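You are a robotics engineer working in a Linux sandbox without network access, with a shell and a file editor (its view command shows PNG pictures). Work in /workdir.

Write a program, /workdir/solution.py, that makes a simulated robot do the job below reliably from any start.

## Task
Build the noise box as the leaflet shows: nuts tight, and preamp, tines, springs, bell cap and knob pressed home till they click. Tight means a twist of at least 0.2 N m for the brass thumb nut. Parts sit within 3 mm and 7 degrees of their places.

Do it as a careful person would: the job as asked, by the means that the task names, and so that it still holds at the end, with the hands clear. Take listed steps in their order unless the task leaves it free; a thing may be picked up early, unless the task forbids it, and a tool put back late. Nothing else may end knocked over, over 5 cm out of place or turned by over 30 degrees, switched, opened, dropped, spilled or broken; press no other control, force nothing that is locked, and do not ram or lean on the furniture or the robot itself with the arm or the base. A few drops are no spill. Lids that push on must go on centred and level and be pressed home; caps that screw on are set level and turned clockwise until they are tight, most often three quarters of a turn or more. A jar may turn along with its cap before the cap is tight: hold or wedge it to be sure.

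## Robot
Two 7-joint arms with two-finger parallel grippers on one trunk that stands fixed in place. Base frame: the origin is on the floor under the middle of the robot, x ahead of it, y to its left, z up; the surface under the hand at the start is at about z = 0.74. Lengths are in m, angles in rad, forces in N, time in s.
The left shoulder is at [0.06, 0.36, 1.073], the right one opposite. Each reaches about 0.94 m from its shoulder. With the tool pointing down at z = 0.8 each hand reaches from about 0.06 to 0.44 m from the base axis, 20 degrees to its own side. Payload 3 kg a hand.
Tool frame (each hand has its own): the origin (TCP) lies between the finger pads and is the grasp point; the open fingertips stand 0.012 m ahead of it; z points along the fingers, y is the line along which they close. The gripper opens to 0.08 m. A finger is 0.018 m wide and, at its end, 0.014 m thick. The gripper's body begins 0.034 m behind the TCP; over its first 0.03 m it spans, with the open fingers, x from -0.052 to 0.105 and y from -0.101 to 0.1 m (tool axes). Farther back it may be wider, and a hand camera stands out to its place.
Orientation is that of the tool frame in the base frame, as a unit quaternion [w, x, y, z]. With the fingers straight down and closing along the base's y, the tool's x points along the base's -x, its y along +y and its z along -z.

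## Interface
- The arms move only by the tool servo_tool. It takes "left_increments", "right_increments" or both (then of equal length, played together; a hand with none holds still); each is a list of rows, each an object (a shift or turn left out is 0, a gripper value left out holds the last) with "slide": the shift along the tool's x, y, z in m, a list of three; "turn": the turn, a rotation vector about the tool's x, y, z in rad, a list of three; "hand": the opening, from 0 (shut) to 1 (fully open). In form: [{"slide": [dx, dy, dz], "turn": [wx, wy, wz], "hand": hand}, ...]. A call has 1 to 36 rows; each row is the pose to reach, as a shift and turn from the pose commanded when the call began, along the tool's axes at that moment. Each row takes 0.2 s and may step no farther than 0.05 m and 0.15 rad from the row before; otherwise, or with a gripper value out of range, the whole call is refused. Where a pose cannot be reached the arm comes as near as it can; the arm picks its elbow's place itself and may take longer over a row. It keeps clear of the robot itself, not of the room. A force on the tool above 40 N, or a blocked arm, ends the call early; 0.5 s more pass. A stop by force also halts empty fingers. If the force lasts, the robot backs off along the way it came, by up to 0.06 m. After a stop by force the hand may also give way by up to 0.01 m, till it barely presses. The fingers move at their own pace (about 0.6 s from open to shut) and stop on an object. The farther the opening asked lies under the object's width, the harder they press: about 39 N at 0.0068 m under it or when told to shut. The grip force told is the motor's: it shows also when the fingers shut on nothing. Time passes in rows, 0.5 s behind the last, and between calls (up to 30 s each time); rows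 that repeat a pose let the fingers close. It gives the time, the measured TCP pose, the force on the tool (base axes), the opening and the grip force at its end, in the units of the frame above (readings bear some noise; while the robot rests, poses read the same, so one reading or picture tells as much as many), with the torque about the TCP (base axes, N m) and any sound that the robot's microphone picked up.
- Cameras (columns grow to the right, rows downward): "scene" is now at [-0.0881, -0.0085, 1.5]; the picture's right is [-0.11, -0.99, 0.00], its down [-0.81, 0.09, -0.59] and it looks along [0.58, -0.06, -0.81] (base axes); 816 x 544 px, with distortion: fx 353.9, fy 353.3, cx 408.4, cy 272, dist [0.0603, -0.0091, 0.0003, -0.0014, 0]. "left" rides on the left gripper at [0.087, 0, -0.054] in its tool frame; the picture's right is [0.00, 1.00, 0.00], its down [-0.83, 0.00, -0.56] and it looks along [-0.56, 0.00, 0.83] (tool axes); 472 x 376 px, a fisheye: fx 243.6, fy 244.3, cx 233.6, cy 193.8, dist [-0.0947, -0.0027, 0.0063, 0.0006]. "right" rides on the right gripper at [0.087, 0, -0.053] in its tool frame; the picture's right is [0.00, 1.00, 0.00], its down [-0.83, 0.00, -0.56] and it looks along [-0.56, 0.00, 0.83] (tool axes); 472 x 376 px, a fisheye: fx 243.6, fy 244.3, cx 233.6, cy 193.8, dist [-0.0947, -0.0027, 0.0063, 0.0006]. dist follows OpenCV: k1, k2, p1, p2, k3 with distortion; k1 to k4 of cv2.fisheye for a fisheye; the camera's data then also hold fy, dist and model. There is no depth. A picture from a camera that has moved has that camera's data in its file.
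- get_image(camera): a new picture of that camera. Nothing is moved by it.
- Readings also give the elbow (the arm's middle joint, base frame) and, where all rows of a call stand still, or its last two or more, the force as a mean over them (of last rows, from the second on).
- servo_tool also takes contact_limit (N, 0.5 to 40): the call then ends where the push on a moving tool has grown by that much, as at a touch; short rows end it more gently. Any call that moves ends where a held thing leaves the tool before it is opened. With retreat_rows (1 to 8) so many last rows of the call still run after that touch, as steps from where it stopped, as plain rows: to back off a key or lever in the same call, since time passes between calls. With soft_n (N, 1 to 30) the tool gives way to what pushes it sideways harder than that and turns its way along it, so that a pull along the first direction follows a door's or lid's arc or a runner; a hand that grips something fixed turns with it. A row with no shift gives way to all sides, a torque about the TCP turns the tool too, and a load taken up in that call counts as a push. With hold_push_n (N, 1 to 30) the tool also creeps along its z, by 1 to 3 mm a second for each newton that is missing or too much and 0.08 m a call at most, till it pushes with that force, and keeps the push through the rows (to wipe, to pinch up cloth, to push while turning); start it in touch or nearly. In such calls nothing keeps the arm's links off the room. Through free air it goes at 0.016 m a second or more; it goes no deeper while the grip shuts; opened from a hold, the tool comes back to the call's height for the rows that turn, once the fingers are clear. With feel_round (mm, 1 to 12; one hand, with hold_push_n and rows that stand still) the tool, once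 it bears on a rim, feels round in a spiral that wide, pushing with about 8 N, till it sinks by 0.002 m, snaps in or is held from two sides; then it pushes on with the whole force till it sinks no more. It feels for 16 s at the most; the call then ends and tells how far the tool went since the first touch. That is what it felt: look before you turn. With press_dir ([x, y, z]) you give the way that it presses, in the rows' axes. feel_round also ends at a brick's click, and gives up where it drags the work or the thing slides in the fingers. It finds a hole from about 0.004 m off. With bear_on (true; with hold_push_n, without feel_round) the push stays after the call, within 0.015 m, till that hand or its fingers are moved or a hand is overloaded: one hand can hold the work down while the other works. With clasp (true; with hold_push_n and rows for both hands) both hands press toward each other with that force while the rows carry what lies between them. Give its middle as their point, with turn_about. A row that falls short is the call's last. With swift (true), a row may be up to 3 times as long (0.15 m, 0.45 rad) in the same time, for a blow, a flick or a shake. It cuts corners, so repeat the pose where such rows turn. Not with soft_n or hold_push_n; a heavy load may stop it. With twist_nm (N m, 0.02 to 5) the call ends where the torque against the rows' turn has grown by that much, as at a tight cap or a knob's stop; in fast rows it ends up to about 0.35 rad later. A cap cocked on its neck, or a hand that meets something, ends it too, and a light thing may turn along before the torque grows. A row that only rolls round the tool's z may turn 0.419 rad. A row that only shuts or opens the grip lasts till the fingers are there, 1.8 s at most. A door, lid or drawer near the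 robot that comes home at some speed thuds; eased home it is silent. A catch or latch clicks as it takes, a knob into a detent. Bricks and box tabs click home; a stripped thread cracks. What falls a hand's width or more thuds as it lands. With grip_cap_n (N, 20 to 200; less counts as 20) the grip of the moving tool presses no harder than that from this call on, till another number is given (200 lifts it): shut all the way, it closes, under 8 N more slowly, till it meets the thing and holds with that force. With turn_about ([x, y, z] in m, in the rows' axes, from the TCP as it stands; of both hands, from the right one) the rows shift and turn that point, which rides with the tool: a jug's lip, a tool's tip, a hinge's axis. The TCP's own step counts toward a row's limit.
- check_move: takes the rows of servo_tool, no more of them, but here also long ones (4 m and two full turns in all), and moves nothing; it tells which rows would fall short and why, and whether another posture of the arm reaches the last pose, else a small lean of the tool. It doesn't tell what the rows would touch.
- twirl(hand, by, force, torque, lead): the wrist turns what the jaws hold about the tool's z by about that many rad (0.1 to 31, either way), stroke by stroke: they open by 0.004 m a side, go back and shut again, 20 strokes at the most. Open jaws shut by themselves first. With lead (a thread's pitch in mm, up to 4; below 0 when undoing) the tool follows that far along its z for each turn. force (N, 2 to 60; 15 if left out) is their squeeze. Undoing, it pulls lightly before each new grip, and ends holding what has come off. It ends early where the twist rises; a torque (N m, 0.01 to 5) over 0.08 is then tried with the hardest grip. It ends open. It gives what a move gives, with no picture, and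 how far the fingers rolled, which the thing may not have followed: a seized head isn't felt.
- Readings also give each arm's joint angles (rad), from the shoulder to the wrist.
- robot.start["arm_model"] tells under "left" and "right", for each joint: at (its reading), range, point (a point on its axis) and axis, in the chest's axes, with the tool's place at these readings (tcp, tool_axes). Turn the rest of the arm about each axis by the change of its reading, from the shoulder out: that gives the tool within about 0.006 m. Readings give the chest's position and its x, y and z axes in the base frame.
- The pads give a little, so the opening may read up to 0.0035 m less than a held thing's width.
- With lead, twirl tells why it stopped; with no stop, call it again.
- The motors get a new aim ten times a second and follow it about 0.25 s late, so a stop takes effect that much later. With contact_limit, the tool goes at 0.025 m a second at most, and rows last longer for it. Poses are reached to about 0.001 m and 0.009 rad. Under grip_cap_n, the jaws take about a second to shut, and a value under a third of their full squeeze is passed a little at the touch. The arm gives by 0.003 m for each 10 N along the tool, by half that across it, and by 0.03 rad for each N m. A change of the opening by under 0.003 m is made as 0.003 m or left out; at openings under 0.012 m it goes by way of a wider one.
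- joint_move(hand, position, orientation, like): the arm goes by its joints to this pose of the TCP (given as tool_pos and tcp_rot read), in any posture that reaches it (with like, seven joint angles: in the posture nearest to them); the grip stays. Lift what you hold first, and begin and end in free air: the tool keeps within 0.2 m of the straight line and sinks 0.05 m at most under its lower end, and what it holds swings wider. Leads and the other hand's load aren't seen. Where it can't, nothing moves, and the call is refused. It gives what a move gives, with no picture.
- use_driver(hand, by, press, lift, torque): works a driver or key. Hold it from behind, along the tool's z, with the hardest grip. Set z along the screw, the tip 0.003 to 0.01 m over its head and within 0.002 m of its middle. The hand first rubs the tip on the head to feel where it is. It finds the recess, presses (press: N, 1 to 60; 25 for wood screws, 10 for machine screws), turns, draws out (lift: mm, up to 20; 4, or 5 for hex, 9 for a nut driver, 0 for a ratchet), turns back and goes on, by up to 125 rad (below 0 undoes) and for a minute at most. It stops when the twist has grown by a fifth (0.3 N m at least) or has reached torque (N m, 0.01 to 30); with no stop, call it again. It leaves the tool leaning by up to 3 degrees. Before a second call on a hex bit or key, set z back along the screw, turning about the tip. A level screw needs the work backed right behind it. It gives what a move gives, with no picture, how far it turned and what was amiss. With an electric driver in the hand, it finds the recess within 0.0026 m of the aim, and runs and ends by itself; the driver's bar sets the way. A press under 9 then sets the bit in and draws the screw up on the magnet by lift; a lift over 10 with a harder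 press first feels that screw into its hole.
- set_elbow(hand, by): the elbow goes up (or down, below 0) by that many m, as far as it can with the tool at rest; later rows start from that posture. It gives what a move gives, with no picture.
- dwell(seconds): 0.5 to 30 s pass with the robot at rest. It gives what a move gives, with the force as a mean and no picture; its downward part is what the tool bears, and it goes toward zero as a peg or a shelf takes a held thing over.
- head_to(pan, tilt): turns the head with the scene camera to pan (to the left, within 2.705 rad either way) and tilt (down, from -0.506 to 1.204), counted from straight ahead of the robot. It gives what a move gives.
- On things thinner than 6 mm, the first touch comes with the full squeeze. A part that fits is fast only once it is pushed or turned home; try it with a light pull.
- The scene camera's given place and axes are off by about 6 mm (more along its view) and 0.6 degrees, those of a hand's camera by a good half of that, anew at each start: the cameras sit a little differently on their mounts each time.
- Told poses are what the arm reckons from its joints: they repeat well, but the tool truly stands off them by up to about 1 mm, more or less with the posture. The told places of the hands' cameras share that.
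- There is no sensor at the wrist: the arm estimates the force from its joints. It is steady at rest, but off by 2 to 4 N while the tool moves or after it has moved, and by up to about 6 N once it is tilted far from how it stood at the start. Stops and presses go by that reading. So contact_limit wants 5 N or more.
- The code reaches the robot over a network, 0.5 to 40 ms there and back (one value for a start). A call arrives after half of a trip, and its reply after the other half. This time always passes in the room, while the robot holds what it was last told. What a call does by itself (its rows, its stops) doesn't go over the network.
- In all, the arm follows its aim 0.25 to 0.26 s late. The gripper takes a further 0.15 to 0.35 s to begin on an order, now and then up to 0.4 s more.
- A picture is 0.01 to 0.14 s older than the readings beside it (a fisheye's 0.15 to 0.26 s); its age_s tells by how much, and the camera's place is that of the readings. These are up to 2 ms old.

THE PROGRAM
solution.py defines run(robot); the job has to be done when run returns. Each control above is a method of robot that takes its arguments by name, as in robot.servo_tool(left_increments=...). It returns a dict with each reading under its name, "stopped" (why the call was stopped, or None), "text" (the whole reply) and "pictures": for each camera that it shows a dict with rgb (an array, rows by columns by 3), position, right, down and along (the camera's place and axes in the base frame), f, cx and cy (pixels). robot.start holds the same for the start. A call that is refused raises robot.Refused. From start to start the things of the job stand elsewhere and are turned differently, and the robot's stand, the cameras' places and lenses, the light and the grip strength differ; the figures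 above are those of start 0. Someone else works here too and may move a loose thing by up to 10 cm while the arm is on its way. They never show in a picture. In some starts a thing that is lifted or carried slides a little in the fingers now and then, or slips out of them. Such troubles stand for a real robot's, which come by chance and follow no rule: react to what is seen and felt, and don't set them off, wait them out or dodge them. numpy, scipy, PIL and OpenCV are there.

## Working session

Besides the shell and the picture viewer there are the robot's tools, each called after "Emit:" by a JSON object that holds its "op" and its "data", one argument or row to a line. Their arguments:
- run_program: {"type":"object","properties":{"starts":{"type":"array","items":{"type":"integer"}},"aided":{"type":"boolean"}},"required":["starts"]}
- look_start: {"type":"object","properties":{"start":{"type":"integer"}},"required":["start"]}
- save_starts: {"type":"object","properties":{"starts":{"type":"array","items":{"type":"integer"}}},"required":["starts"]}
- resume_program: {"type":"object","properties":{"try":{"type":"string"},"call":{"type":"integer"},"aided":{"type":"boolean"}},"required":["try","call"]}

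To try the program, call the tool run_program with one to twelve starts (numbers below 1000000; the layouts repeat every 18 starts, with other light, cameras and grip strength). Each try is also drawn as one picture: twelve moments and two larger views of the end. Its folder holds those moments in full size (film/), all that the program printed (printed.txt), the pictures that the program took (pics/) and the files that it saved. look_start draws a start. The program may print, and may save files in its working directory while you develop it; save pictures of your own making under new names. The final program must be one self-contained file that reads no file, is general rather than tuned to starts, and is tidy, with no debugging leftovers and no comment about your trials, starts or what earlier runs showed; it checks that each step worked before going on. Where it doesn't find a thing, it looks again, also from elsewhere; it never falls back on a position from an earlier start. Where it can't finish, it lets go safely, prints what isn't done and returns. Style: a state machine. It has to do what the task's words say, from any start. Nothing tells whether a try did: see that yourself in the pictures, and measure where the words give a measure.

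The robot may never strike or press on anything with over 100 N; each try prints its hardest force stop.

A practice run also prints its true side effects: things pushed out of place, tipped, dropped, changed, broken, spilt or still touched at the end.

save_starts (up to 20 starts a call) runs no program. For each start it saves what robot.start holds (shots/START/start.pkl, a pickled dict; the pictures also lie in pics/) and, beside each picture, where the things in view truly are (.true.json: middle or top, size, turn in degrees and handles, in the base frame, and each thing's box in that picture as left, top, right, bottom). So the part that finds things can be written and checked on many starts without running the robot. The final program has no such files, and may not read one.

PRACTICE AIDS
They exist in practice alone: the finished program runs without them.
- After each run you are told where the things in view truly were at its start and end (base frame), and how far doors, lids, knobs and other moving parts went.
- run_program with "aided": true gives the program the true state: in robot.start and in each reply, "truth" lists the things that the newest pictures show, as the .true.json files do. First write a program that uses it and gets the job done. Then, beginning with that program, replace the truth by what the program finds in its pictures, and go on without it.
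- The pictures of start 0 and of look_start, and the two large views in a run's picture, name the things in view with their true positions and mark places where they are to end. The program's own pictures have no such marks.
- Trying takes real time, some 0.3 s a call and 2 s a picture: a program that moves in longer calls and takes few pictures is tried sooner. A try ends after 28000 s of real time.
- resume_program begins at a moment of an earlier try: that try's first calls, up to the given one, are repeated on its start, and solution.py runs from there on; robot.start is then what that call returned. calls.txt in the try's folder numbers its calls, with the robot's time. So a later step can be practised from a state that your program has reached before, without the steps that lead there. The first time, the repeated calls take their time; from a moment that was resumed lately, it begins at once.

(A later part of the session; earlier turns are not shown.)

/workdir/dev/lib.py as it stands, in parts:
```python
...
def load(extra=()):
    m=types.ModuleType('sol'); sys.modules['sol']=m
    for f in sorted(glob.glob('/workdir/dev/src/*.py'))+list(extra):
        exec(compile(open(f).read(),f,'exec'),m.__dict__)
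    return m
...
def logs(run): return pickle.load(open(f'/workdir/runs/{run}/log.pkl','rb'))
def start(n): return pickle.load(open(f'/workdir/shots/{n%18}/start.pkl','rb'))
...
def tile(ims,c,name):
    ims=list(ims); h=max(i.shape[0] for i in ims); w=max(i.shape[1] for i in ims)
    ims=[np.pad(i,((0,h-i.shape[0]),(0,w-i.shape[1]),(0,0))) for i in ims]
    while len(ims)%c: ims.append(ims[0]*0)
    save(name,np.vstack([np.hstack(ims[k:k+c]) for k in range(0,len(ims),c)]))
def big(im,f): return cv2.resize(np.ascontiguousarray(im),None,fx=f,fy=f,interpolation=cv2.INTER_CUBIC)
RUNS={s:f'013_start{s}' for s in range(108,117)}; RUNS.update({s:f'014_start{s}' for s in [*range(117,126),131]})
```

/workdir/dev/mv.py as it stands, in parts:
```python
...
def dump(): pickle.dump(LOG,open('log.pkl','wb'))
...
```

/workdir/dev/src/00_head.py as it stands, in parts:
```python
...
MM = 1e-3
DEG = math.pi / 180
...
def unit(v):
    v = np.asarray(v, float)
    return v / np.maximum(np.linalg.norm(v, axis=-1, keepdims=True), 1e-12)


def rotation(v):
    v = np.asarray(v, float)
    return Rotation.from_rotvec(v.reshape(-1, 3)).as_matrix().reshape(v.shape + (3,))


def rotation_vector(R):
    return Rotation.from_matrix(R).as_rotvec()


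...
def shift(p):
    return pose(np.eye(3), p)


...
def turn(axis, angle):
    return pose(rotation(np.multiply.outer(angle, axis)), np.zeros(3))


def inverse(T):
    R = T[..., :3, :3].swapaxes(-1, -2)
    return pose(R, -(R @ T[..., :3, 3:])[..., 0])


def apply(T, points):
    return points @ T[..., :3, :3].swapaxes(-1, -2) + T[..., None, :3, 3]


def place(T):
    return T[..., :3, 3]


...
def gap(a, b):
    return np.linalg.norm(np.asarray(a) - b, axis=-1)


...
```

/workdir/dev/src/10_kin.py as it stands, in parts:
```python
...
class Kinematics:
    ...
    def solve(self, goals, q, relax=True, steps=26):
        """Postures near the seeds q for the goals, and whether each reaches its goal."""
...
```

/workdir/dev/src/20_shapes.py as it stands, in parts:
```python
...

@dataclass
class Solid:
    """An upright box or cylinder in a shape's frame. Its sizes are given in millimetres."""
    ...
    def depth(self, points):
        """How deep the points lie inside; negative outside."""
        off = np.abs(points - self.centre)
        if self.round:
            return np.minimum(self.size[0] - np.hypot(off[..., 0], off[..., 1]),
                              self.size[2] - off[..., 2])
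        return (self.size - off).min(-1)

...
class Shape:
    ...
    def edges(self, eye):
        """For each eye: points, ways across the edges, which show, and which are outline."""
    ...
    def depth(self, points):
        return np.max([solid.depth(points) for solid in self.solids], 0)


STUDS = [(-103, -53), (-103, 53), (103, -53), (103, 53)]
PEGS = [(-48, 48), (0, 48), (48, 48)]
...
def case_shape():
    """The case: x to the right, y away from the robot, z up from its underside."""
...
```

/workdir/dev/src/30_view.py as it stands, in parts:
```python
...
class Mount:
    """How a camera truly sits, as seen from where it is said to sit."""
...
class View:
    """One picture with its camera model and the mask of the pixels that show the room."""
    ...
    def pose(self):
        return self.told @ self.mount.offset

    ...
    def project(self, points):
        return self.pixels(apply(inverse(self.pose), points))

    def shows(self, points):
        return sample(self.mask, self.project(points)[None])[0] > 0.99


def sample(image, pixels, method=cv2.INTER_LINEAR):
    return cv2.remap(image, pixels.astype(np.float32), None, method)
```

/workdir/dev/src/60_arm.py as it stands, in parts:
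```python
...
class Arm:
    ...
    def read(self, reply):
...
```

View /workdir/tmp/b.png

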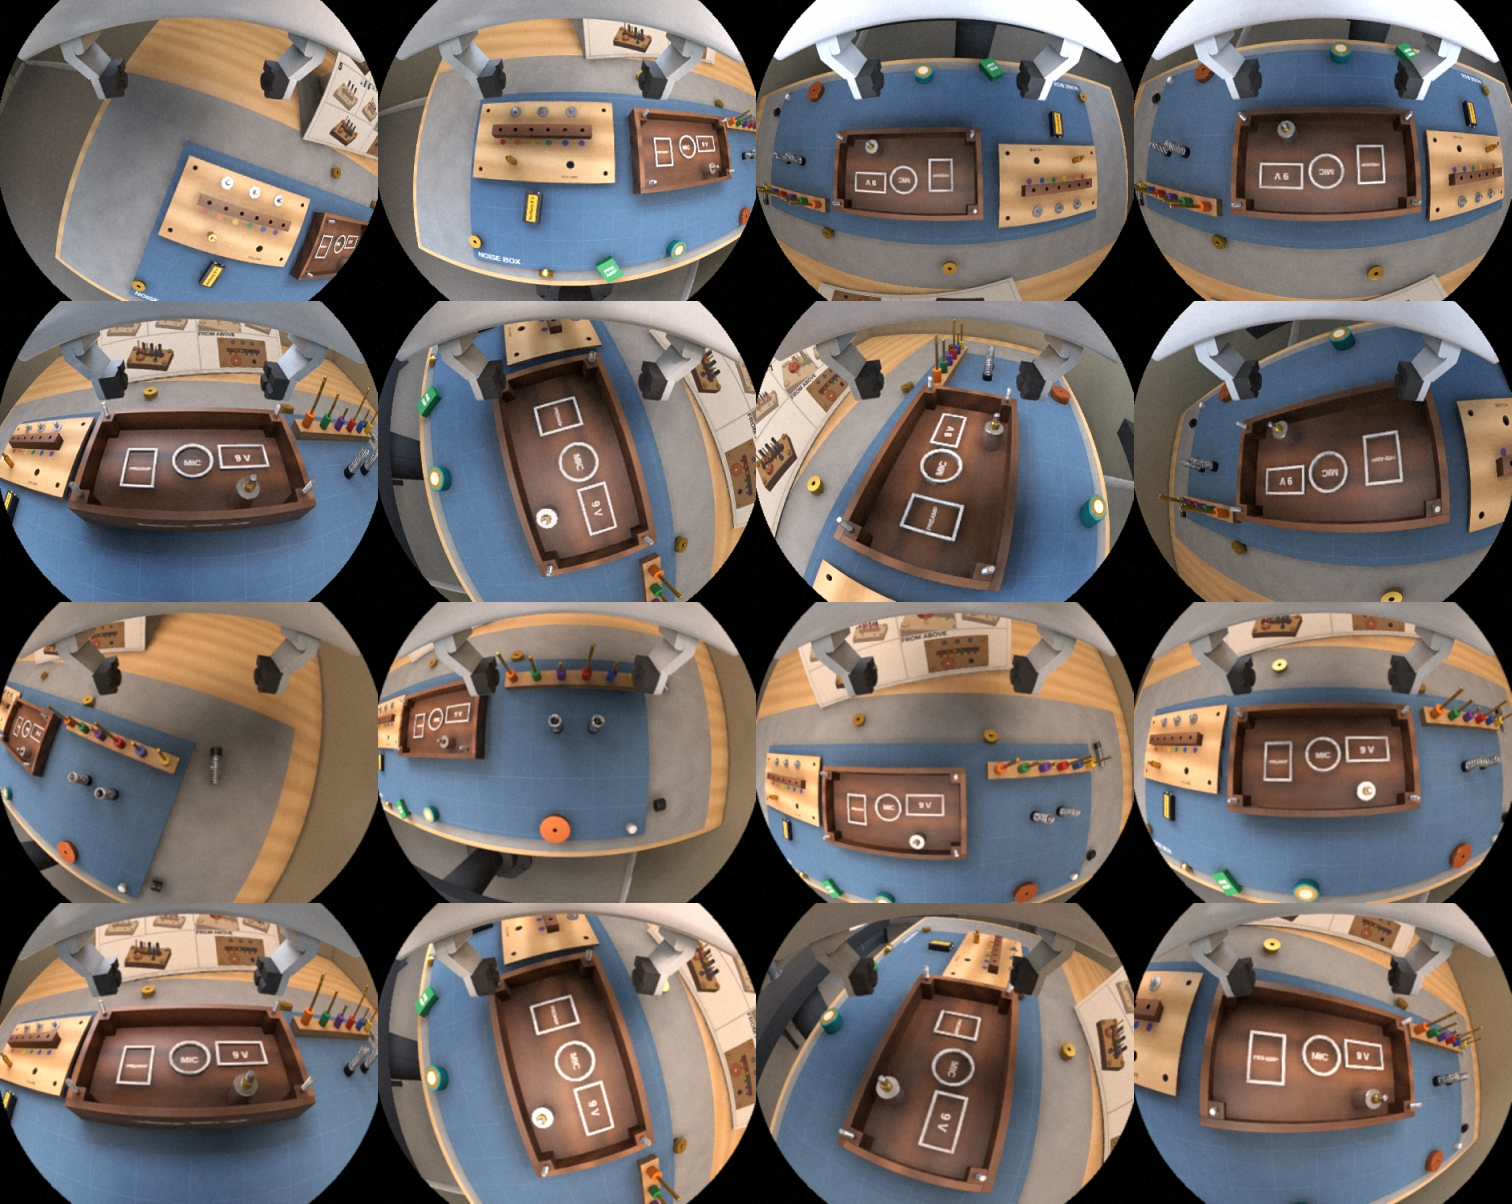

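```bash
cd /workdir/dev && python3 - <<'E'
s=open('src/50_terrain.py').read()
body=s[s.index('@dataclass\nclass Body'):s.index('@dataclass\nclass Bench')]
s=s.replace(body,''); open('src/50_terrain.py','w').write(s)
t=open('src/20_shapes.py').read()
t=t.replace("STUDS = [","""@dataclass(eq=False)
class Body:
    shape: Shape
    pose: np.ndarray

    @property
    def centre(self):
        return apply(self.pose, self.shape.centre[None])[0]

    @property
    def frame(self):
        return self.pose @ shift(self.shape.centre)


STUDS = [""",1)
open('src/20_shapes.py','w').write(t)
E
cat > src/40_fit.py <<'E'

# -------------------------------------------------------------------------------------- fitting

def displacement(x):
    return pose(rotation(x[..., 3:]), x[..., :3])


def leeway(shifts, turns):
    """Standard deviations of a pose, from millimetres and degrees."""
    return np.concatenate([MM * np.ones(3) * shifts, DEG * np.ones(3) * turns])


def hidden(points, eye, body, depth):
    """Which points lie behind the body, as seen from the eye."""
    sight = unit(eye - points)
    nearest = ((body.centre - points) * sight).sum(1)
    near = gap(points + np.maximum(nearest, 0)[:, None] * sight, body.centre) < body.shape.radius + 2 * MM
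    steps = np.arange(-1, 1, 1.5 * MM / body.shape.radius) * body.shape.radius
    steps = np.maximum(nearest[near, None] + steps, 1.5 * MM)
    rays = points[near, None] + sight[near, None] * steps[..., None]
    near[near] = body.shape.depth(apply(inverse(body.pose), rays)).max(1) > depth
    return near


def edge_samples(body, view, others):
    """The edge samples that a view shows: points, ways across and shades in the body's frame."""
    eye = place(view.pose)
    points, across, shown, _ = (a[0] for a in body.shape.edges(apply(inverse(body.pose), eye[None])))
    seen = apply(body.pose, points)
    shown &= view.shows(seen)
    for blocker in [body] + [other for other in others if other is not body]:
        shown[shown] = ~hidden(seen[shown], eye, blocker, 0.3 * MM if blocker is body else -1.2 * MM)
    return points[shown], across[shown], body.shape.shades[shown]


def find_edges(view, pixels, normals, shades, reach):
    """How far along each normal the picture has an edge, and how clear it is from 0 to 1."""
    offsets = np.arange(-reach - 1.25, reach + 1.3, 0.5)
    line = pixels[:, None] + normals[:, None] * offsets[:, None]
    beside = normals[:, None, ::-1] * [1, -1]
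    profile = sum(sample(view.image, line + side * beside, cv2.INTER_CUBIC) for side in (-0.9, 0, 0.9)) / 3
    change = profile[:, :-3] - profile[:, 3:]
    strength = np.where(shades[:, None] == 0, gap(change, 0), shades[:, None] * change.sum(-1) / 1.7)
    before, here, after = strength[:, :-2], strength[:, 1:-1], strength[:, 2:]
    offsets = offsets[1:-4] + 0.75
    merit = np.where((here >= before) & (here >= after), np.sqrt(np.maximum(here, 0)), 0)
    best = np.arange(len(pixels)), (merit * np.exp(-0.6 * (offsets / reach) ** 2)).argmax(1)
    fine = 0.25 * (before - after)[best] / np.minimum((before - 2 * here + after)[best], -1e-3)
    return offsets[best[1]] + np.clip(fine, -0.5, 0.5), merit[best] ** 4 / (merit[best] ** 4 + 150)


def refine(body, views, spread, frame=None, others=(), reaches=(3, 2, 1.5, 1.5), mount=None):
    """Moves a body, and with it a camera's mount, till its edges lie on those in the views.

    The body may stray from its pose by about spread, along and about the axes of frame.
    Returns the share of its visible edges that were found.
    """
    frame = body.frame if frame is None else frame
    rest, sitting = inverse(frame) @ body.pose, mount.offset if mount else None
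    spread = np.concatenate([spread, leeway(4, 0.6)]) if mount else spread
    x, share = np.zeros(len(spread)), 0.0
    nudges = 1e-5 * np.vstack([0 * x, np.eye(len(x))])
    for number, reach in enumerate(reaches):
        if number % 3 == 0:
            samples = [(view, *edge_samples(body, view, others)) for view in views]
        trials = x + nudges
        slopes, misses, weights = [], [], []
        for view, points, across, shades in (entry for entry in samples if len(entry[1])):
            camera = view.told @ sitting @ displacement(trials[:, 6:]) if mount else view.pose
            relative = inverse(camera) @ frame @ displacement(trials[:, :6]) @ rest
            pixels = view.pixels(apply(relative, points))
            normals = unit(view.pixels(apply(relative[0], points + 0.1 * MM * across)) - pixels[0])
            miss, weight = find_edges(view, pixels[0], normals, shades, reach)
            slopes.append(((pixels[1:] - pixels[0]) * normals).sum(-1).T / 1e-5)
            misses.append(miss)
            weights.append(weight)
        if not slopes:
            return 0.0
        J, miss, weight = np.vstack(slopes), np.concatenate(misses), np.concatenate(weights)
        step = 0 * x
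        for _ in range(4):
            trust = weight / (1 + ((miss - J @ step) / (0.3 * reach)) ** 2)
            step = np.linalg.solve(J.T * trust @ J + np.diag(spread ** -2.0), J.T * trust @ miss - x / spread ** 2)
        x += step
        share = np.sum(weight * (np.abs(miss - J @ step) < 0.8)) / max(len(miss), 25)
        body.pose = frame @ displacement(x[:6]) @ rest
        if mount:
            mount.offset = sitting @ displacement(x[6:])
    return share
E
cat >> lib.py <<'E'
def overlay(view,bodies,f=2,others=(),box=None):
    im=big(np.clip(view.image,0,255).astype(np.uint8),f).copy()
    for b in bodies:
        p,a,s=edge_samples(b,view,others)
        if len(p):
            for u,v in (view.project(apply(b.pose,p))+0.5)*f-0.5: cv2.circle(im,(int(round(u*16)),int(round(v*16))),14,(255,0,255),-1,cv2.LINE_AA,4)
    if box is not None:
        c,r=box; u,v=(view.project(c[None])[0]*f).astype(int); im=np.pad(im,((r,r),(r,r),(0,0))); u=np.clip(u,0,im.shape[1]-2*r); v=np.clip(v,0,im.shape[0]-2*r); im=im[v:v+2*r,u:u+2*r]
    return im[::-1,::-1]
def views_of(L,mounts,tag=None,side=None):
    return [View(l['picture'],mounts[l['side']],l['tool'],l['opening']) for l in L if l['side']!='scene' and (tag is None or l['tag'] in tag) and (side is None or l['side']==side)]
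E
cat > t_cal.py <<'E'
from lib import *
import time
CASE=case_shape(); out={}
for s in RUNS:
    L=logs(RUNS[s]); red=np.array([t for t in L[0]['truth']+start(s).get('truth',[])+[t for l in L for t in l['truth'] or []] if t['name']=='red tine'][0]['centre'])
    cp=np.array([red[0]-0.067,red[1]+0.29,0.749]); M={k:Mount() for k in ('left','right')}; res=[]
    for side in M:
        t=time.time(); V=views_of(L,M,('calib',),side); b=Body(CASE,shift(cp)@turn(Z,-89.1*DEG))
        refine(b,V,leeway(8,[.3,.3,2]),reaches=(7,7,5),mount=M[side])
        q=refine(b,V,leeway(8,[.3,.3,2]),reaches=(4,3,2,1.5,1.5),mount=M[side]); res.append(b.pose)
        print(s,side[0],'%.2f'%q,((place(b.pose)-cp)*1e3).round(1),(rotation_vector(turn(Z,89.1*DEG)[:3,:3]@b.pose[:3,:3])/DEG).round(2),'mount',(place(M[side].offset)*1e3).round(1),(rotation_vector(M[side].offset[:3,:3])/DEG).round(2),'%.1fs'%(time.time()-t))
    out[s]=({k:m.offset for k,m in M.items()},res)
    if s==109: tile([overlay(v,[b],2) for v in V[:4]],2,'a.png')
pickle.dump(out,open('../tmp/cal.pkl','wb'))
E
python3 t_cal.py
```

```text
108 l 0.67 [-0.5 -0.9  0. ] [-0.3  -0.26  1.65] mount [-2.7  5.5 -2.1] [ 0.5   1.09 -1.77] 1.6s
108 r 0.74 [ 1.1 -0.6  0.6] [ 0.13 -0.18 -1.27] mount [ 4.1  3.6 -3. ] [ 0.04 -0.59  0.89] 1.2s
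109 l 0.63 [ 0.7 -0.  -0.1] [ 0.22 -0.09 -2.27] mount [ 5.3  1.6 -1.4] [-0.61 -0.87  1.43] 1.1s
109 r 0.73 [ 0.7 -0.8  1.4] [-0.23 -0.3  -1.19] mount [0.6 1.5 0.3] [ 0.5  -0.65  0.75] 1.3s
110 l 0.72 [-0.4 -0.3 -1.3] [ 0.   -0.07  0.  ] mount [1.6 1.8 4.8] [-0.5  -0.46 -0.64] 1.2s
110 r 0.67 [ 0.3 -0.2  0.7] [-0.2  -0.48 -0.85] mount [ 0.3 -0.6  4.2] [-0.28 -0.45  0.37] 1.2s
111 l 0.73 [-0.5 -0.4 -0. ] [-0.25 -0.14 -1.1 ] mount [-0.2 -3.   6.4] [-0.4  -0.21  0.78] 1.2s
111 r 0.76 [-0.1 -0.8 -0.8] [-0.07 -0.31 -0.56] mount [ 3.6 -1.1 -0.1] [-0.12 -0.36  0.81] 1.2s
112 l 0.66 [0.6 0.4 0.2] [ 0.28 -0.15 -0.31] mount [-1.1  1.5  1.7] [-1.01 -0.49 -0.  ] 1.2s
112 r 0.27 [ 1.6 -0.1 -1.1] [ 0.81 -0.8  -0.9 ] mount [1.1 5.9 0. ] [ 0.62 -0.93  0.18] 1.2s
113 l 0.77 [ 0.3  0.2 -0.2] [ 0.32 -0.08  0.3 ] mount [ 1.4  1.3 -0.9] [-0.11  0.55 -0.55] 1.3s
113 r 0.70 [ 0.1  0.5 -0.5] [-0.07  0.05  0.09] mount [0.1 0.2 1.5] [-0.23  0.26  0.08] 1.2s
114 l 0.73 [-0.5 -0.2  0.4] [-0.2   0.21  1.  ] mount [-2.3  1.7  0.2] [ 0.13  0.26 -0.93] 1.3s
114 r 0.63 [1.  0.6 0.9] [-0.1   0.12 -0.48] mount [ 2.1 -0.9 -3.2] [-0.14 -0.22  0.02] 1.1s
115 l 0.60 [ 0.9 -0.1 -0.7] [ 0.13  0.04 -0.64] mount [4.7 0.4 2.2] [ 0.21 -0.45  0.28] 1.4s
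115 r 0.66 [-0.4  0.5 -1.3] [-0.36 -0.23 -0.06] mount [2.9 0.6 1.1] [ 0.72  0.05 -0.7 ] 1.6s
116 l 0.69 [-0.9 -1.  -1.7] [0.33 0.55 0.25] mount [1.4 1.  0.7] [ 0.36 -0.06 -0.44] 1.6s
116 r 0.73 [-0.1  0.4  0.4] [ 0.14  0.08 -0.01] mount [-1.6 -3.6 -4.5] [ 0.55  0.36 -0.28] 1.1s
117 l 0.66 [-0.6 -1.3 -0.9] [-0.2  -0.37  0.29] mount [ 3.7 -3.4  2.2] [-0.74 -0.39 -0.5 ] 1.2s
117 r 0.65 [-0.6 -1.  -0.2] [ 0.04 -0.58 -1.73] mount [ 4.9 -3.1 -4.6] [ 0.42 -1.09  1.14] 1.3s
118 l 0.71 [-0.4 -0.3  0.4] [ 0.08  0.14 -1.04] mount [ 5.5 -0.7 -0.5] [-0.3  -0.58  0.59] 1.2s
118 r 0.72 [0.3 1.3 2.3] [-0.19 -0.37 -1.75] mount [2.  1.  3.9] [ 0.34 -0.7   1.26] 1.1s
119 l 0.70 [-0.6 -0.6 -2.4] [-0.18  0.02 -1.72] mount [ 6.  -1.6  5.8] [ 0.19 -0.4   1.16] 1.3s
119 r 0.67 [0.2 0.4 0.3] [0.1  0.22 1.64] mount [-4.3 -0.2  1.5] [-0.43  1.3  -1.47] 1.2s
120 l 0.64 [-0.4 -0.1 -0.4] [-0.11 -0.36 -0.62] mount [-3.1 -1.8 -2.6] [-0.02  0.17  0.3 ] 1.6s
120 r 0.65 [0.8 1.  1.3] [-1.04 -0.47 -0.76] mount [4.2 8.1 5.3] [ 0.25 -0.87 -0.15] 1.4s
121 l 0.69 [0.1 1.  1.8] [ 0.11 -0.15 -0.78] mount [3.7 4.  0.8] [ 0.22 -0.06  0.57] 1.4s
121 r 0.73 [-0.5 -0.1 -1.2] [ 0.03 -0.25 -0.55] mount [ 3.8 -1.5  0.9] [-0.11 -0.27  0.23] 1.2s
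122 l 0.68 [-0.7 -0.2 -0.3] [0.12 0.2  0.01] mount [ 1.8  0.  -1.5] [-0.09  0.04 -0.22] 1.3s
122 r 0.75 [ 0.1  0.8 -0.1] [0.14 0.21 0.27] mount [-2.7 -0.2 -2.4] [-0.41  0.79 -0.52] 1.2s
123 l 0.70 [-0.7  0.5 -0.8] [-0.26 -0.23  1.31] mount [-3.3  5.1  2.2] [ 0.09  0.47 -1.34] 1.3s
123 r 0.75 [-0.4 -0.7 -0.5] [-0.04 -0.19 -0.26] mount [ 1.1 -5.   2.5] [-0.04  0.01 -0.17] 1.2s
124 l 0.71 [-0.2 -0.8 -1.8] [-0.14  0.14 -0.47] mount [1.8 0.9 9.1] [-0.36 -0.24  0.13] 1.3s
124 r 0.77 [-0.6 -0.7  0. ] [-0.11 -0.25 -1.01] mount [-0.1  2.2 -2. ] [ 0.24 -0.82  0.76] 1.3s
125 l 0.69 [-0.2 -0.5  0.4] [-0.24  0.21 -3.29] mount [ 5.9 -0.2 -5.8] [-0.65 -1.51  2.38] 1.3s
125 r 0.75 [-0.4 -0.4 -0.2] [-0.13 -0.23 -0.11] mount [-2.6 -2.4  3.2] [-0.17  0.02 -0.05] 1.2s
131 l 0.73 [ 0.2  0.3 -0.6] [-0.21  0.01  1.15] mount [-3.5 -1.1  1.1] [ 0.98  0.89 -0.93] 1.2s
131 r 0.80 [ 0.1  0.5 -0.6] [-0.15 -0.05 -0.45] mount [ 2.4 -5.1 -1.4] [ 0.01 -0.05  0.2 ] 1.2s
```

```bash
cd /workdir/dev && cat > t_cal2.py <<'E'
from lib import *
from scipy.optimize import least_squares
CASE=case_shape(); cal=pickle.load(open('../tmp/cal.pkl','rb')); allr=[]
for s in (108,112,119,120,125):
    L=logs(RUNS[s]); M={k:Mount() for k in ('left','right')}
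    calls=[l.split()[-1] for l in open(f'../runs/{RUNS[s]}/calls.txt') if l.strip()]
    prev=[calls[i-1] for i,c in enumerate(calls) if c=='get_image']
    for k,side in enumerate(M):
        M[side].offset=cal[s][0][side]; idx=[i for i,l in enumerate(L) if l['side']==side and l['tag'] in('calib',)]
        obs=[]
        for i in idx:
            v=views_of([L[i]],M)[0]; b=Body(CASE,cal[s][1][k].copy()); refine(b,[v],leeway(8,2),reaches=(7,6,5)); q=refine(b,[v],leeway(8,2),reaches=(3,2,1.5,1.5)); obs.append((v.told,inverse(v.pose)@b.pose,q,prev[i]))
        C0=shift(place(cal[s][1][k]))@turn(Z,-89.1*DEG)
        def res(x):
            C=C0@displacement(x[:6]); m=displacement(x[6:]); r=[]
            for told,rel,q,_ in obs:
                E=inverse(C)@told@m@rel; r+= [*(place(E)*1e3),*(rotation_vector(E[:3,:3])/DEG*3)]
            return np.array(r+list(x[9:]/DEG*3))
        x=least_squares(res,np.zeros(12),x_scale=1e-3).x; r=res(x)[:-3].reshape(-1,6)/[1,1,1,3,3,3]
        print(s,side,'case',(x[3:6]/DEG).round(2),'mount',(x[6:9]*1e3).round(1),(x[9:]/DEG).round(2))
        for o,rr in zip(obs,r): print('    %.2f %s'%o[2:],rr.round(2))
E
python3 t_cal2.py
```

```text
108 left case [ 0.24 -0.02 -0.25] mount [ 0.7  3.3 -2.2] [-0.05  0.02 -0.08]
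    0.84 joint_move [ 1.09  0.36 -0.14  0.07 -0.02 -0.05]
    0.77 joint_move [-0.12 -0.32 -0.24 -0.19  0.33  0.02]
    0.84 joint_move [-0.69  0.17 -0.64  0.25 -0.24  0.02]
    0.82 joint_move [-0.61  0.54  0.98 -0.33 -0.2  -0.03]
    0.79 joint_move [ 0.33 -0.75  0.03  0.2   0.13  0.04]
108 right case [ 0.26  0.11 -0.28] mount [ 2.5  2.3 -3. ] [-0.28 -0.05  0.09]
    0.80 joint_move [-0.62  0.18 -0.38 -0.08  0.2   0.11]
    0.76 joint_move [ 0.71  0.12  0.01  0.31  0.06 -0.1 ]
    0.84 joint_move [ 0.13  0.19  0.14  0.49 -0.04 -0.16]
    0.76 joint_move [-0.02 -0.15  0.19 -0.17 -0.23  0.02]
    0.78 joint_move [-0.2  -0.34  0.04 -0.55  0.    0.13]
112 left case [ 0.17  0.   -0.02] mount [-2.1  2.9  1.6] [-0.66 -0.22 -0.16]
    0.73 joint_move [ 0.33 -0.59 -0.47 -0.05 -0.23 -0.17]
    0.61 joint_move [0.18 0.47 0.15 0.01 0.03 0.22]
    0.80 joint_move [ 0.39 -0.14  0.2  -0.33  0.09 -0.04]
    0.69 joint_move [-0.32  0.04 -0.36 -0.28 -0.01 -0.22]
    0.73 joint_move [-0.58  0.21  0.49  0.64  0.12  0.22]
112 right case [ 0.9  -0.26  1.72] mount [-1.9  7.6  3.3] [ 0.18 -0.1  -2.39]
    0.74 joint_move [-0.71  1.36  0.19  0.24  0.97  0.46]
    0.50 joint_move [ 0.86 -3.3  -0.63 -3.19 -0.92 -0.86]
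    0.80 joint_move [ 2.4  -2.49  0.54 -0.32 -0.04  0.28]
    0.48 joint_move [-2.38 -1.71 -3.17 -1.54 -0.97  0.  ]
    0.37 joint_move [-0.16  6.14  3.07  4.82  0.96  0.12]
119 left case [-0.17 -0.09 -0.56] mount [ 3.8 -2.7  6.6] [0.05 0.24 0.11]
    0.82 joint_move [ 0.21  0.04  0.12  0.04 -0.21 -0.06]
    0.75 joint_move [ 0.41 -0.01 -0.06 -0.02  0.07 -0.01]
    0.86 joint_move [-0.88 -0.02 -0.8   0.27  0.1  -0.11]
    0.75 joint_move [-0.17 -0.67  0.37 -0.25 -0.04  0.01]
    0.84 joint_move [ 0.43  0.66  0.37 -0.05  0.09  0.17]
119 right case [ 0.52 -0.13 -0.27] mount [-1.2  2.   0.1] [0.01 0.41 0.19]
    0.80 joint_move [-0.55  0.29  0.22  0.03  0.08  0.14]
    0.81 joint_move [ 1.1   0.27 -0.85 -0.35  0.03 -0.01]
    0.87 joint_move [-0.36  0.05  0.    0.09 -0.09  0.11]
    0.75 joint_move [ 0.32  0.13  0.37  0.12 -0.07 -0.13]
    0.80 servo_tool [-0.51 -0.74  0.26  0.12  0.05 -0.1 ]
120 left case [-0.11 -0.22 -0.37] mount [-2.2 -1.6 -2.6] [ 0.07 -0.07 -0.03]
    0.72 joint_move [-0.15  0.33 -0.4  -0.3  -0.33  0.04]
    0.66 joint_move [-0.18 -0.04 -0.12  0.06 -0.04  0.21]
    0.76 joint_move [ 0.57 -0.19  0.24  0.3  -0.11 -0.06]
    0.78 joint_move [-0.49 -0.01  0.28 -0.18  0.02 -0.18]
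    0.68 joint_move [ 0.24 -0.09  0.01  0.12  0.46 -0.  ]
120 right case [ 0.09  0.19 -0.33] mount [1.6 5.7 5.3] [-0.32 -0.18 -0.15]
    0.82 joint_move [-0.29  0.15  0.57 -0.48 -0.12 -0.36]
    0.77 joint_move [ 0.14 -0.    0.23  0.27  0.22  0.35]
    0.89 joint_move [-0.48 -0.85 -0.9   0.04  0.04  0.01]
    0.79 joint_move [ 0.27  0.8  -0.07  0.14 -0.21 -0.07]
    0.81 joint_move [ 0.35 -0.1   0.17  0.03  0.06  0.07]
125 left case [-0.02  0.14 -0.5 ] mount [ 0.1  0.5 -5.3] [-0.42  0.16  0.03]
    0.79 joint_move [ 1.64 -0.   -0.86 -0.02 -0.13 -0.1 ]
    0.77 joint_move [-0.95 -0.47  0.26 -0.23  0.08  0.31]
    0.84 joint_move [-0.12 -0.14 -0.24  0.27  0.06 -0.07]
    0.79 joint_move [ 0.08 -0.08  0.49 -0.49 -0.13 -0.33]
    0.79 joint_move [-0.64  0.69  0.35  0.47  0.12  0.2 ]
125 right case [ 0.05  0.14 -0.11] mount [-2.9 -3.2  3.9] [-0.34  0.13  0.09]
    0.80 joint_move [ 0.09 -0.07 -0.14 -0.1   0.18 -0.14]
    0.74 joint_move [ 0.27  0.41 -0.37 -0.16 -0.01  0.17]
    0.84 joint_move [ 0.28 -0.17 -0.29  0.27 -0.03 -0.23]
    0.76 joint_move [-0.03 -0.07  0.02  0.13 -0.05 -0.02]
    0.75 joint_move [-0.62 -0.1   0.78 -0.13 -0.09  0.22]
```

```bash
cd /workdir/dev && python3 - <<'E'
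s=open('src/40_fit.py').read()
a=s.index('def refine(')
s=s[:a]+'''def refine(body, views, spread, frame=None, others=(), reaches=(3, 2, 1.5, 1.5), calibrate=False):
    """Moves a body till its edges lie on those in the views; returns the share that was found.

    The body may stray from its pose by about spread, along and about the axes of frame. Each of
    several views has a little play; with calibrate their common mount is fitted as well.
    """
    frame = body.frame if frame is None else frame
    rest, mount = inverse(frame) @ body.pose, views[0].mount
    cameras = [view.told if calibrate else view.pose for view in views]
    play = leeway(0.3, 0.1) if len(views) > 1 else leeway(0.001, 0.001)
    spread = np.array([spread, leeway(4, 0.25) if calibrate else leeway(0.001, 0.001)] + [play] * len(views))
    x, share = np.zeros_like(spread), 0.0
    nudges = 1e-5 * np.vstack([np.zeros(12), np.eye(12)])
    for number, reach in enumerate(reaches):
        if number % 3 == 0:
            samples = [edge_samples(body, view, others) for view in views]
        rows = []
        for k, (view, camera, (points, across, shades)) in enumerate(zip(views, cameras, samples), 2):
            if len(points):
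                eyes = camera @ displacement(x[1] + x[k] + nudges[:, 6:])
                relative = inverse(eyes) @ frame @ displacement(x[0] + nudges[:, :6]) @ rest
                pixels = view.pixels(apply(relative, points))
                normals = unit(view.pixels(apply(relative[0], points + 0.1 * MM * across)) - pixels[0])
                slopes = ((pixels[1:] - pixels[0]) * normals).sum(-1).T / 1e-5
                J = np.zeros((len(points), *x.shape))
                J[:, 0], J[:, 1], J[:, k] = slopes[:, :6], slopes[:, 6:], slopes[:, 6:]
                rows.append((J.reshape(len(J), -1), *find_edges(view, pixels[0], normals, shades, reach)))
        if not rows:
            return 0.0
        J, miss, weight = (np.concatenate(column) for column in zip(*rows))
        stiffness, step = spread.ravel() ** -2.0, np.zeros(x.size)
        for _ in range(5):
            trust = 2 * weight / (1 + ((miss - J @ step) / (0.3 * reach)) ** 2) / max(1.0, reach / 2) ** 2
            step = np.linalg.solve(J.T * trust @ J + np.diag(stiffness), J.T * trust @ miss - stiffness * x.ravel())
        x += step.reshape(x.shape)
        share = np.sum(weight * (np.abs(miss - J @ step) < 0.8)) / max(len(miss), 25)
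        body.pose = frame @ displacement(x[0]) @ rest
        if calibrate:
            mount.offset = displacement(x[1])
    return share
'''
open('src/40_fit.py','w').write(s)
E
cat > t_cal.py <<'E'
from lib import *
import time
CASE=case_shape(); out={}; rng=np.random.default_rng(0)
for s in RUNS:
    L=logs(RUNS[s]); red=np.array([t for l in L for t in l['truth'] or [] if t['name']=='red tine'][0]['centre'])
    cp=np.array([red[0]-0.067,red[1]+0.29,0.749]); M={k:Mount() for k in ('left','right')}; res=[]; line=str(s)
    for side in M:
        t=time.time(); V=views_of(L,M,('calib',),side)+views_of(L,M,('survey',),side)[1:]; b=Body(CASE,shift(cp+rng.normal(0,.003,3)*[1,1,0])@turn(Z,(-89.1+rng.normal(0,1))*DEG))
        q=refine(b,V,leeway([8,8,3],[.15,.15,3]),reaches=(11,10,9,7,5,4,3,2,1.5),calibrate=True); res.append(b.pose)
        line+=' | %.2f %s %s m %s %s'%(q,((place(b.pose)-cp)*1e3).round(1),(rotation_vector(turn(Z,89.1*DEG)[:3,:3]@b.pose[:3,:3])/DEG).round(1),(place(M[side].offset)*1e3).round(1),(rotation_vector(M[side].offset[:3,:3])/DEG).round(1))
    print(line)
    out[s]=({k:m.offset for k,m in M.items()},res)
    if s==109: tile([overlay(v,[b],2) for v in V[:4]],2,'a.png')
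pickle.dump(out,open('../tmp/cal.pkl','wb'))
E
python3 t_cal.py
```

```text
108 | 0.81 [-0.6 -0.8  0.2] [ 0.1 -0.  -0.3] m [ 0.9  4.  -2.7] [ 0.1 -0.  -0. ] | 0.78 [ 0.8 -0.7 -0.2] [ 0.1  0.  -0.4] m [ 2.8  2.4 -2.4] [-0.1 -0.1  0.2]
109 | 0.81 [ 0.7 -0.3 -0.5] [-0.2 -0.1 -0.3] m [ 1.8  3.2 -0.8] [-0.1  0.2 -0.1] | 0.77 [ 0.6 -0.7  1.3] [-0.  -0.  -0.3] m [-0.8 -0.   0.2] [ 0.1 -0.2  0. ]
110 | 0.78 [-0.4 -0.4 -1. ] [ 0.1 -0.1 -0.4] m [0.8 3.  4.4] [-0.2 -0.2 -0.2] | 0.79 [ 0.3 -0.1  1. ] [-0.1 -0.1 -0.2] m [-1.4 -1.2  3.8] [-0.5  0.  -0.1]
111 | 0.80 [-0.1 -0.4  0.3] [-0.  -0.1 -0.3] m [-1.8 -1.9  6.2] [-0.   0.4  0.2] | 0.81 [-0.1 -0.5 -0.1] [-0.  -0.  -0.5] m [ 3.1 -0.9 -0.5] [-0.2 -0.2  0.8]
112 | 0.69 [ 0.8  0.2 -0.1] [ 0.1 -0.1 -0.2] m [-1.7  2.7  2. ] [-0.6 -0.4 -0.1] | 0.75 [ 0.3 -0.1  1.3] [ 0.  -0.  -0.2] m [-1.9 10.5  1.2] [ 0.  -0.2 -0.1]
113 | 0.82 [ 0.3 -0.1 -0.3] [ 0.   0.  -0.3] m [ 2.8  2.1 -0.9] [ 0.1  0.1 -0. ] | 0.80 [-0.1  0.4 -0.2] [-0.1 -0.  -0.2] m [0.4 0.7 1.1] [-0.1  0.1  0.3]
114 | 0.79 [-0.5 -0.2 -0.2] [ 0.  -0.  -0.1] m [-1.3 -0.3  0.6] [-0.3 -0.1  0.1] | 0.71 [0.8 0.3 0.5] [-0.  -0.1 -0.3] m [ 1.7 -1.9 -3. ] [-0.2 -0.1 -0.3]
115 | 0.74 [ 0.5 -0.3  0.1] [ 0.  -0.   0.1] m [3.1 0.1 1.4] [-0.   0.1 -0.3] | 0.73 [-0.3  0.7 -1.5] [ 0.   0.  -0.5] m [ 3.3 -1.5  1.1] [ 0.2 -0.1 -0.2]
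116 | 0.79 [-0.6 -0.8 -1.4] [ 0.   0.  -0.3] m [ 0.3 -0.4  0. ] [0.  0.2 0.3] | 0.76 [ 0.7 -1.1 -1.9] [-0.  -0.1 -0.3] m [-1.4 -4.6 -1.9] [ 0.3 -0.1  0. ]
117 | 0.81 [-0.3 -1.3 -1.3] [-0.1 -0.2 -0.1] m [ 3.  -2.   2.3] [-0.3 -0.2  0. ] | 0.70 [-0.9 -0.6 -0.7] [ 0.  -0.1 -0.6] m [ 2.2 -5.1 -4.3] [-0.  -0.3  0.2]
118 | 0.78 [-0.6 -0.2  1.3] [ 0.  -0.1 -0.1] m [ 2.6  0.7 -1.5] [-0.   0.3 -0.2] | 0.81 [0.3 1.2 1.7] [ 0.  -0.  -0.3] m [-0.2 -1.2  4.2] [-0.1  0.   0. ]
119 | 0.81 [-0.7 -0.4 -1.6] [-0.1 -0.1 -0.3] m [ 4.  -1.8  4.9] [ 0.   0.3 -0.1] | 0.81 [-0.1  0.5  0.9] [ 0.1 -0.  -0.2] m [-1.2  0.9  0.9] [-0.2  0.4  0.1]
120 | 0.71 [-0.3 -0.1  0. ] [-0.1 -0.1 -0.3] m [-2.3 -1.  -3. ] [ 0.2  0.1 -0. ] | 0.81 [0.6 0.8 0.3] [ 0.1  0.  -0.3] m [2.3 5.8 5.7] [-0.2 -0.4 -0.2]
121 | 0.78 [-0.   0.6  0.8] [-0.1 -0.  -0.3] m [3.2 3.8 1.7] [0.3 0.1 0.1] | 0.80 [-0.5 -0.3 -0.7] [ 0.  -0.1 -0.5] m [ 2.9 -1.4  0.6] [-0.1 -0.1  0.3]
122 | 0.72 [-0.7 -0.3 -0.7] [ 0.1  0.1 -0.3] m [ 2.1  0.  -1.2] [-0.1 -0.   0.1] | 0.79 [ 0.   0.5 -0.4] [ 0.1  0.  -0.4] m [-0.9  0.2 -2.1] [-0.2  0.2  0. ]
123 | 0.79 [-0.4  0.3 -1.1] [ 0.   0.  -0.3] m [-1.2  4.3  2.3] [-0.1 -0.2  0.2] | 0.79 [-0.2 -0.3 -0. ] [-0.1 -0.  -0.4] m [ 1.1 -4.7  2.4] [-0.1  0.   0.1]
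124 | 0.77 [-0.3 -0.8 -0.7] [ 0.   0.  -0.1] m [0.7 1.9 8.1] [-0.2  0.1 -0.2] | 0.79 [-0.5 -0.3  0.6] [-0.   0.  -0.4] m [-1.7  1.7 -2.4] [ 0.  -0.3  0.3]
125 | 0.79 [-0.2 -0.6 -0.4] [-0.   0.1 -0.3] m [ 0.   0.6 -5.3] [-0.4  0.2 -0.1] | 0.80 [-0.3 -0.1  0. ] [-0.  -0.  -0.4] m [-2.3 -2.4  3.3] [-0.2 -0.2  0.3]
131 | 0.82 [ 0.3  0.1 -0.6] [-0.1 -0.1 -0.1] m [-0.8 -3.   1. ] [0.4 0.1 0.1] | 0.82 [ 0.1  0.5 -0.5] [-0.1 -0.1 -0.2] m [ 2.5 -5.4 -1.5] [-0.1 -0.1 -0. ]
```

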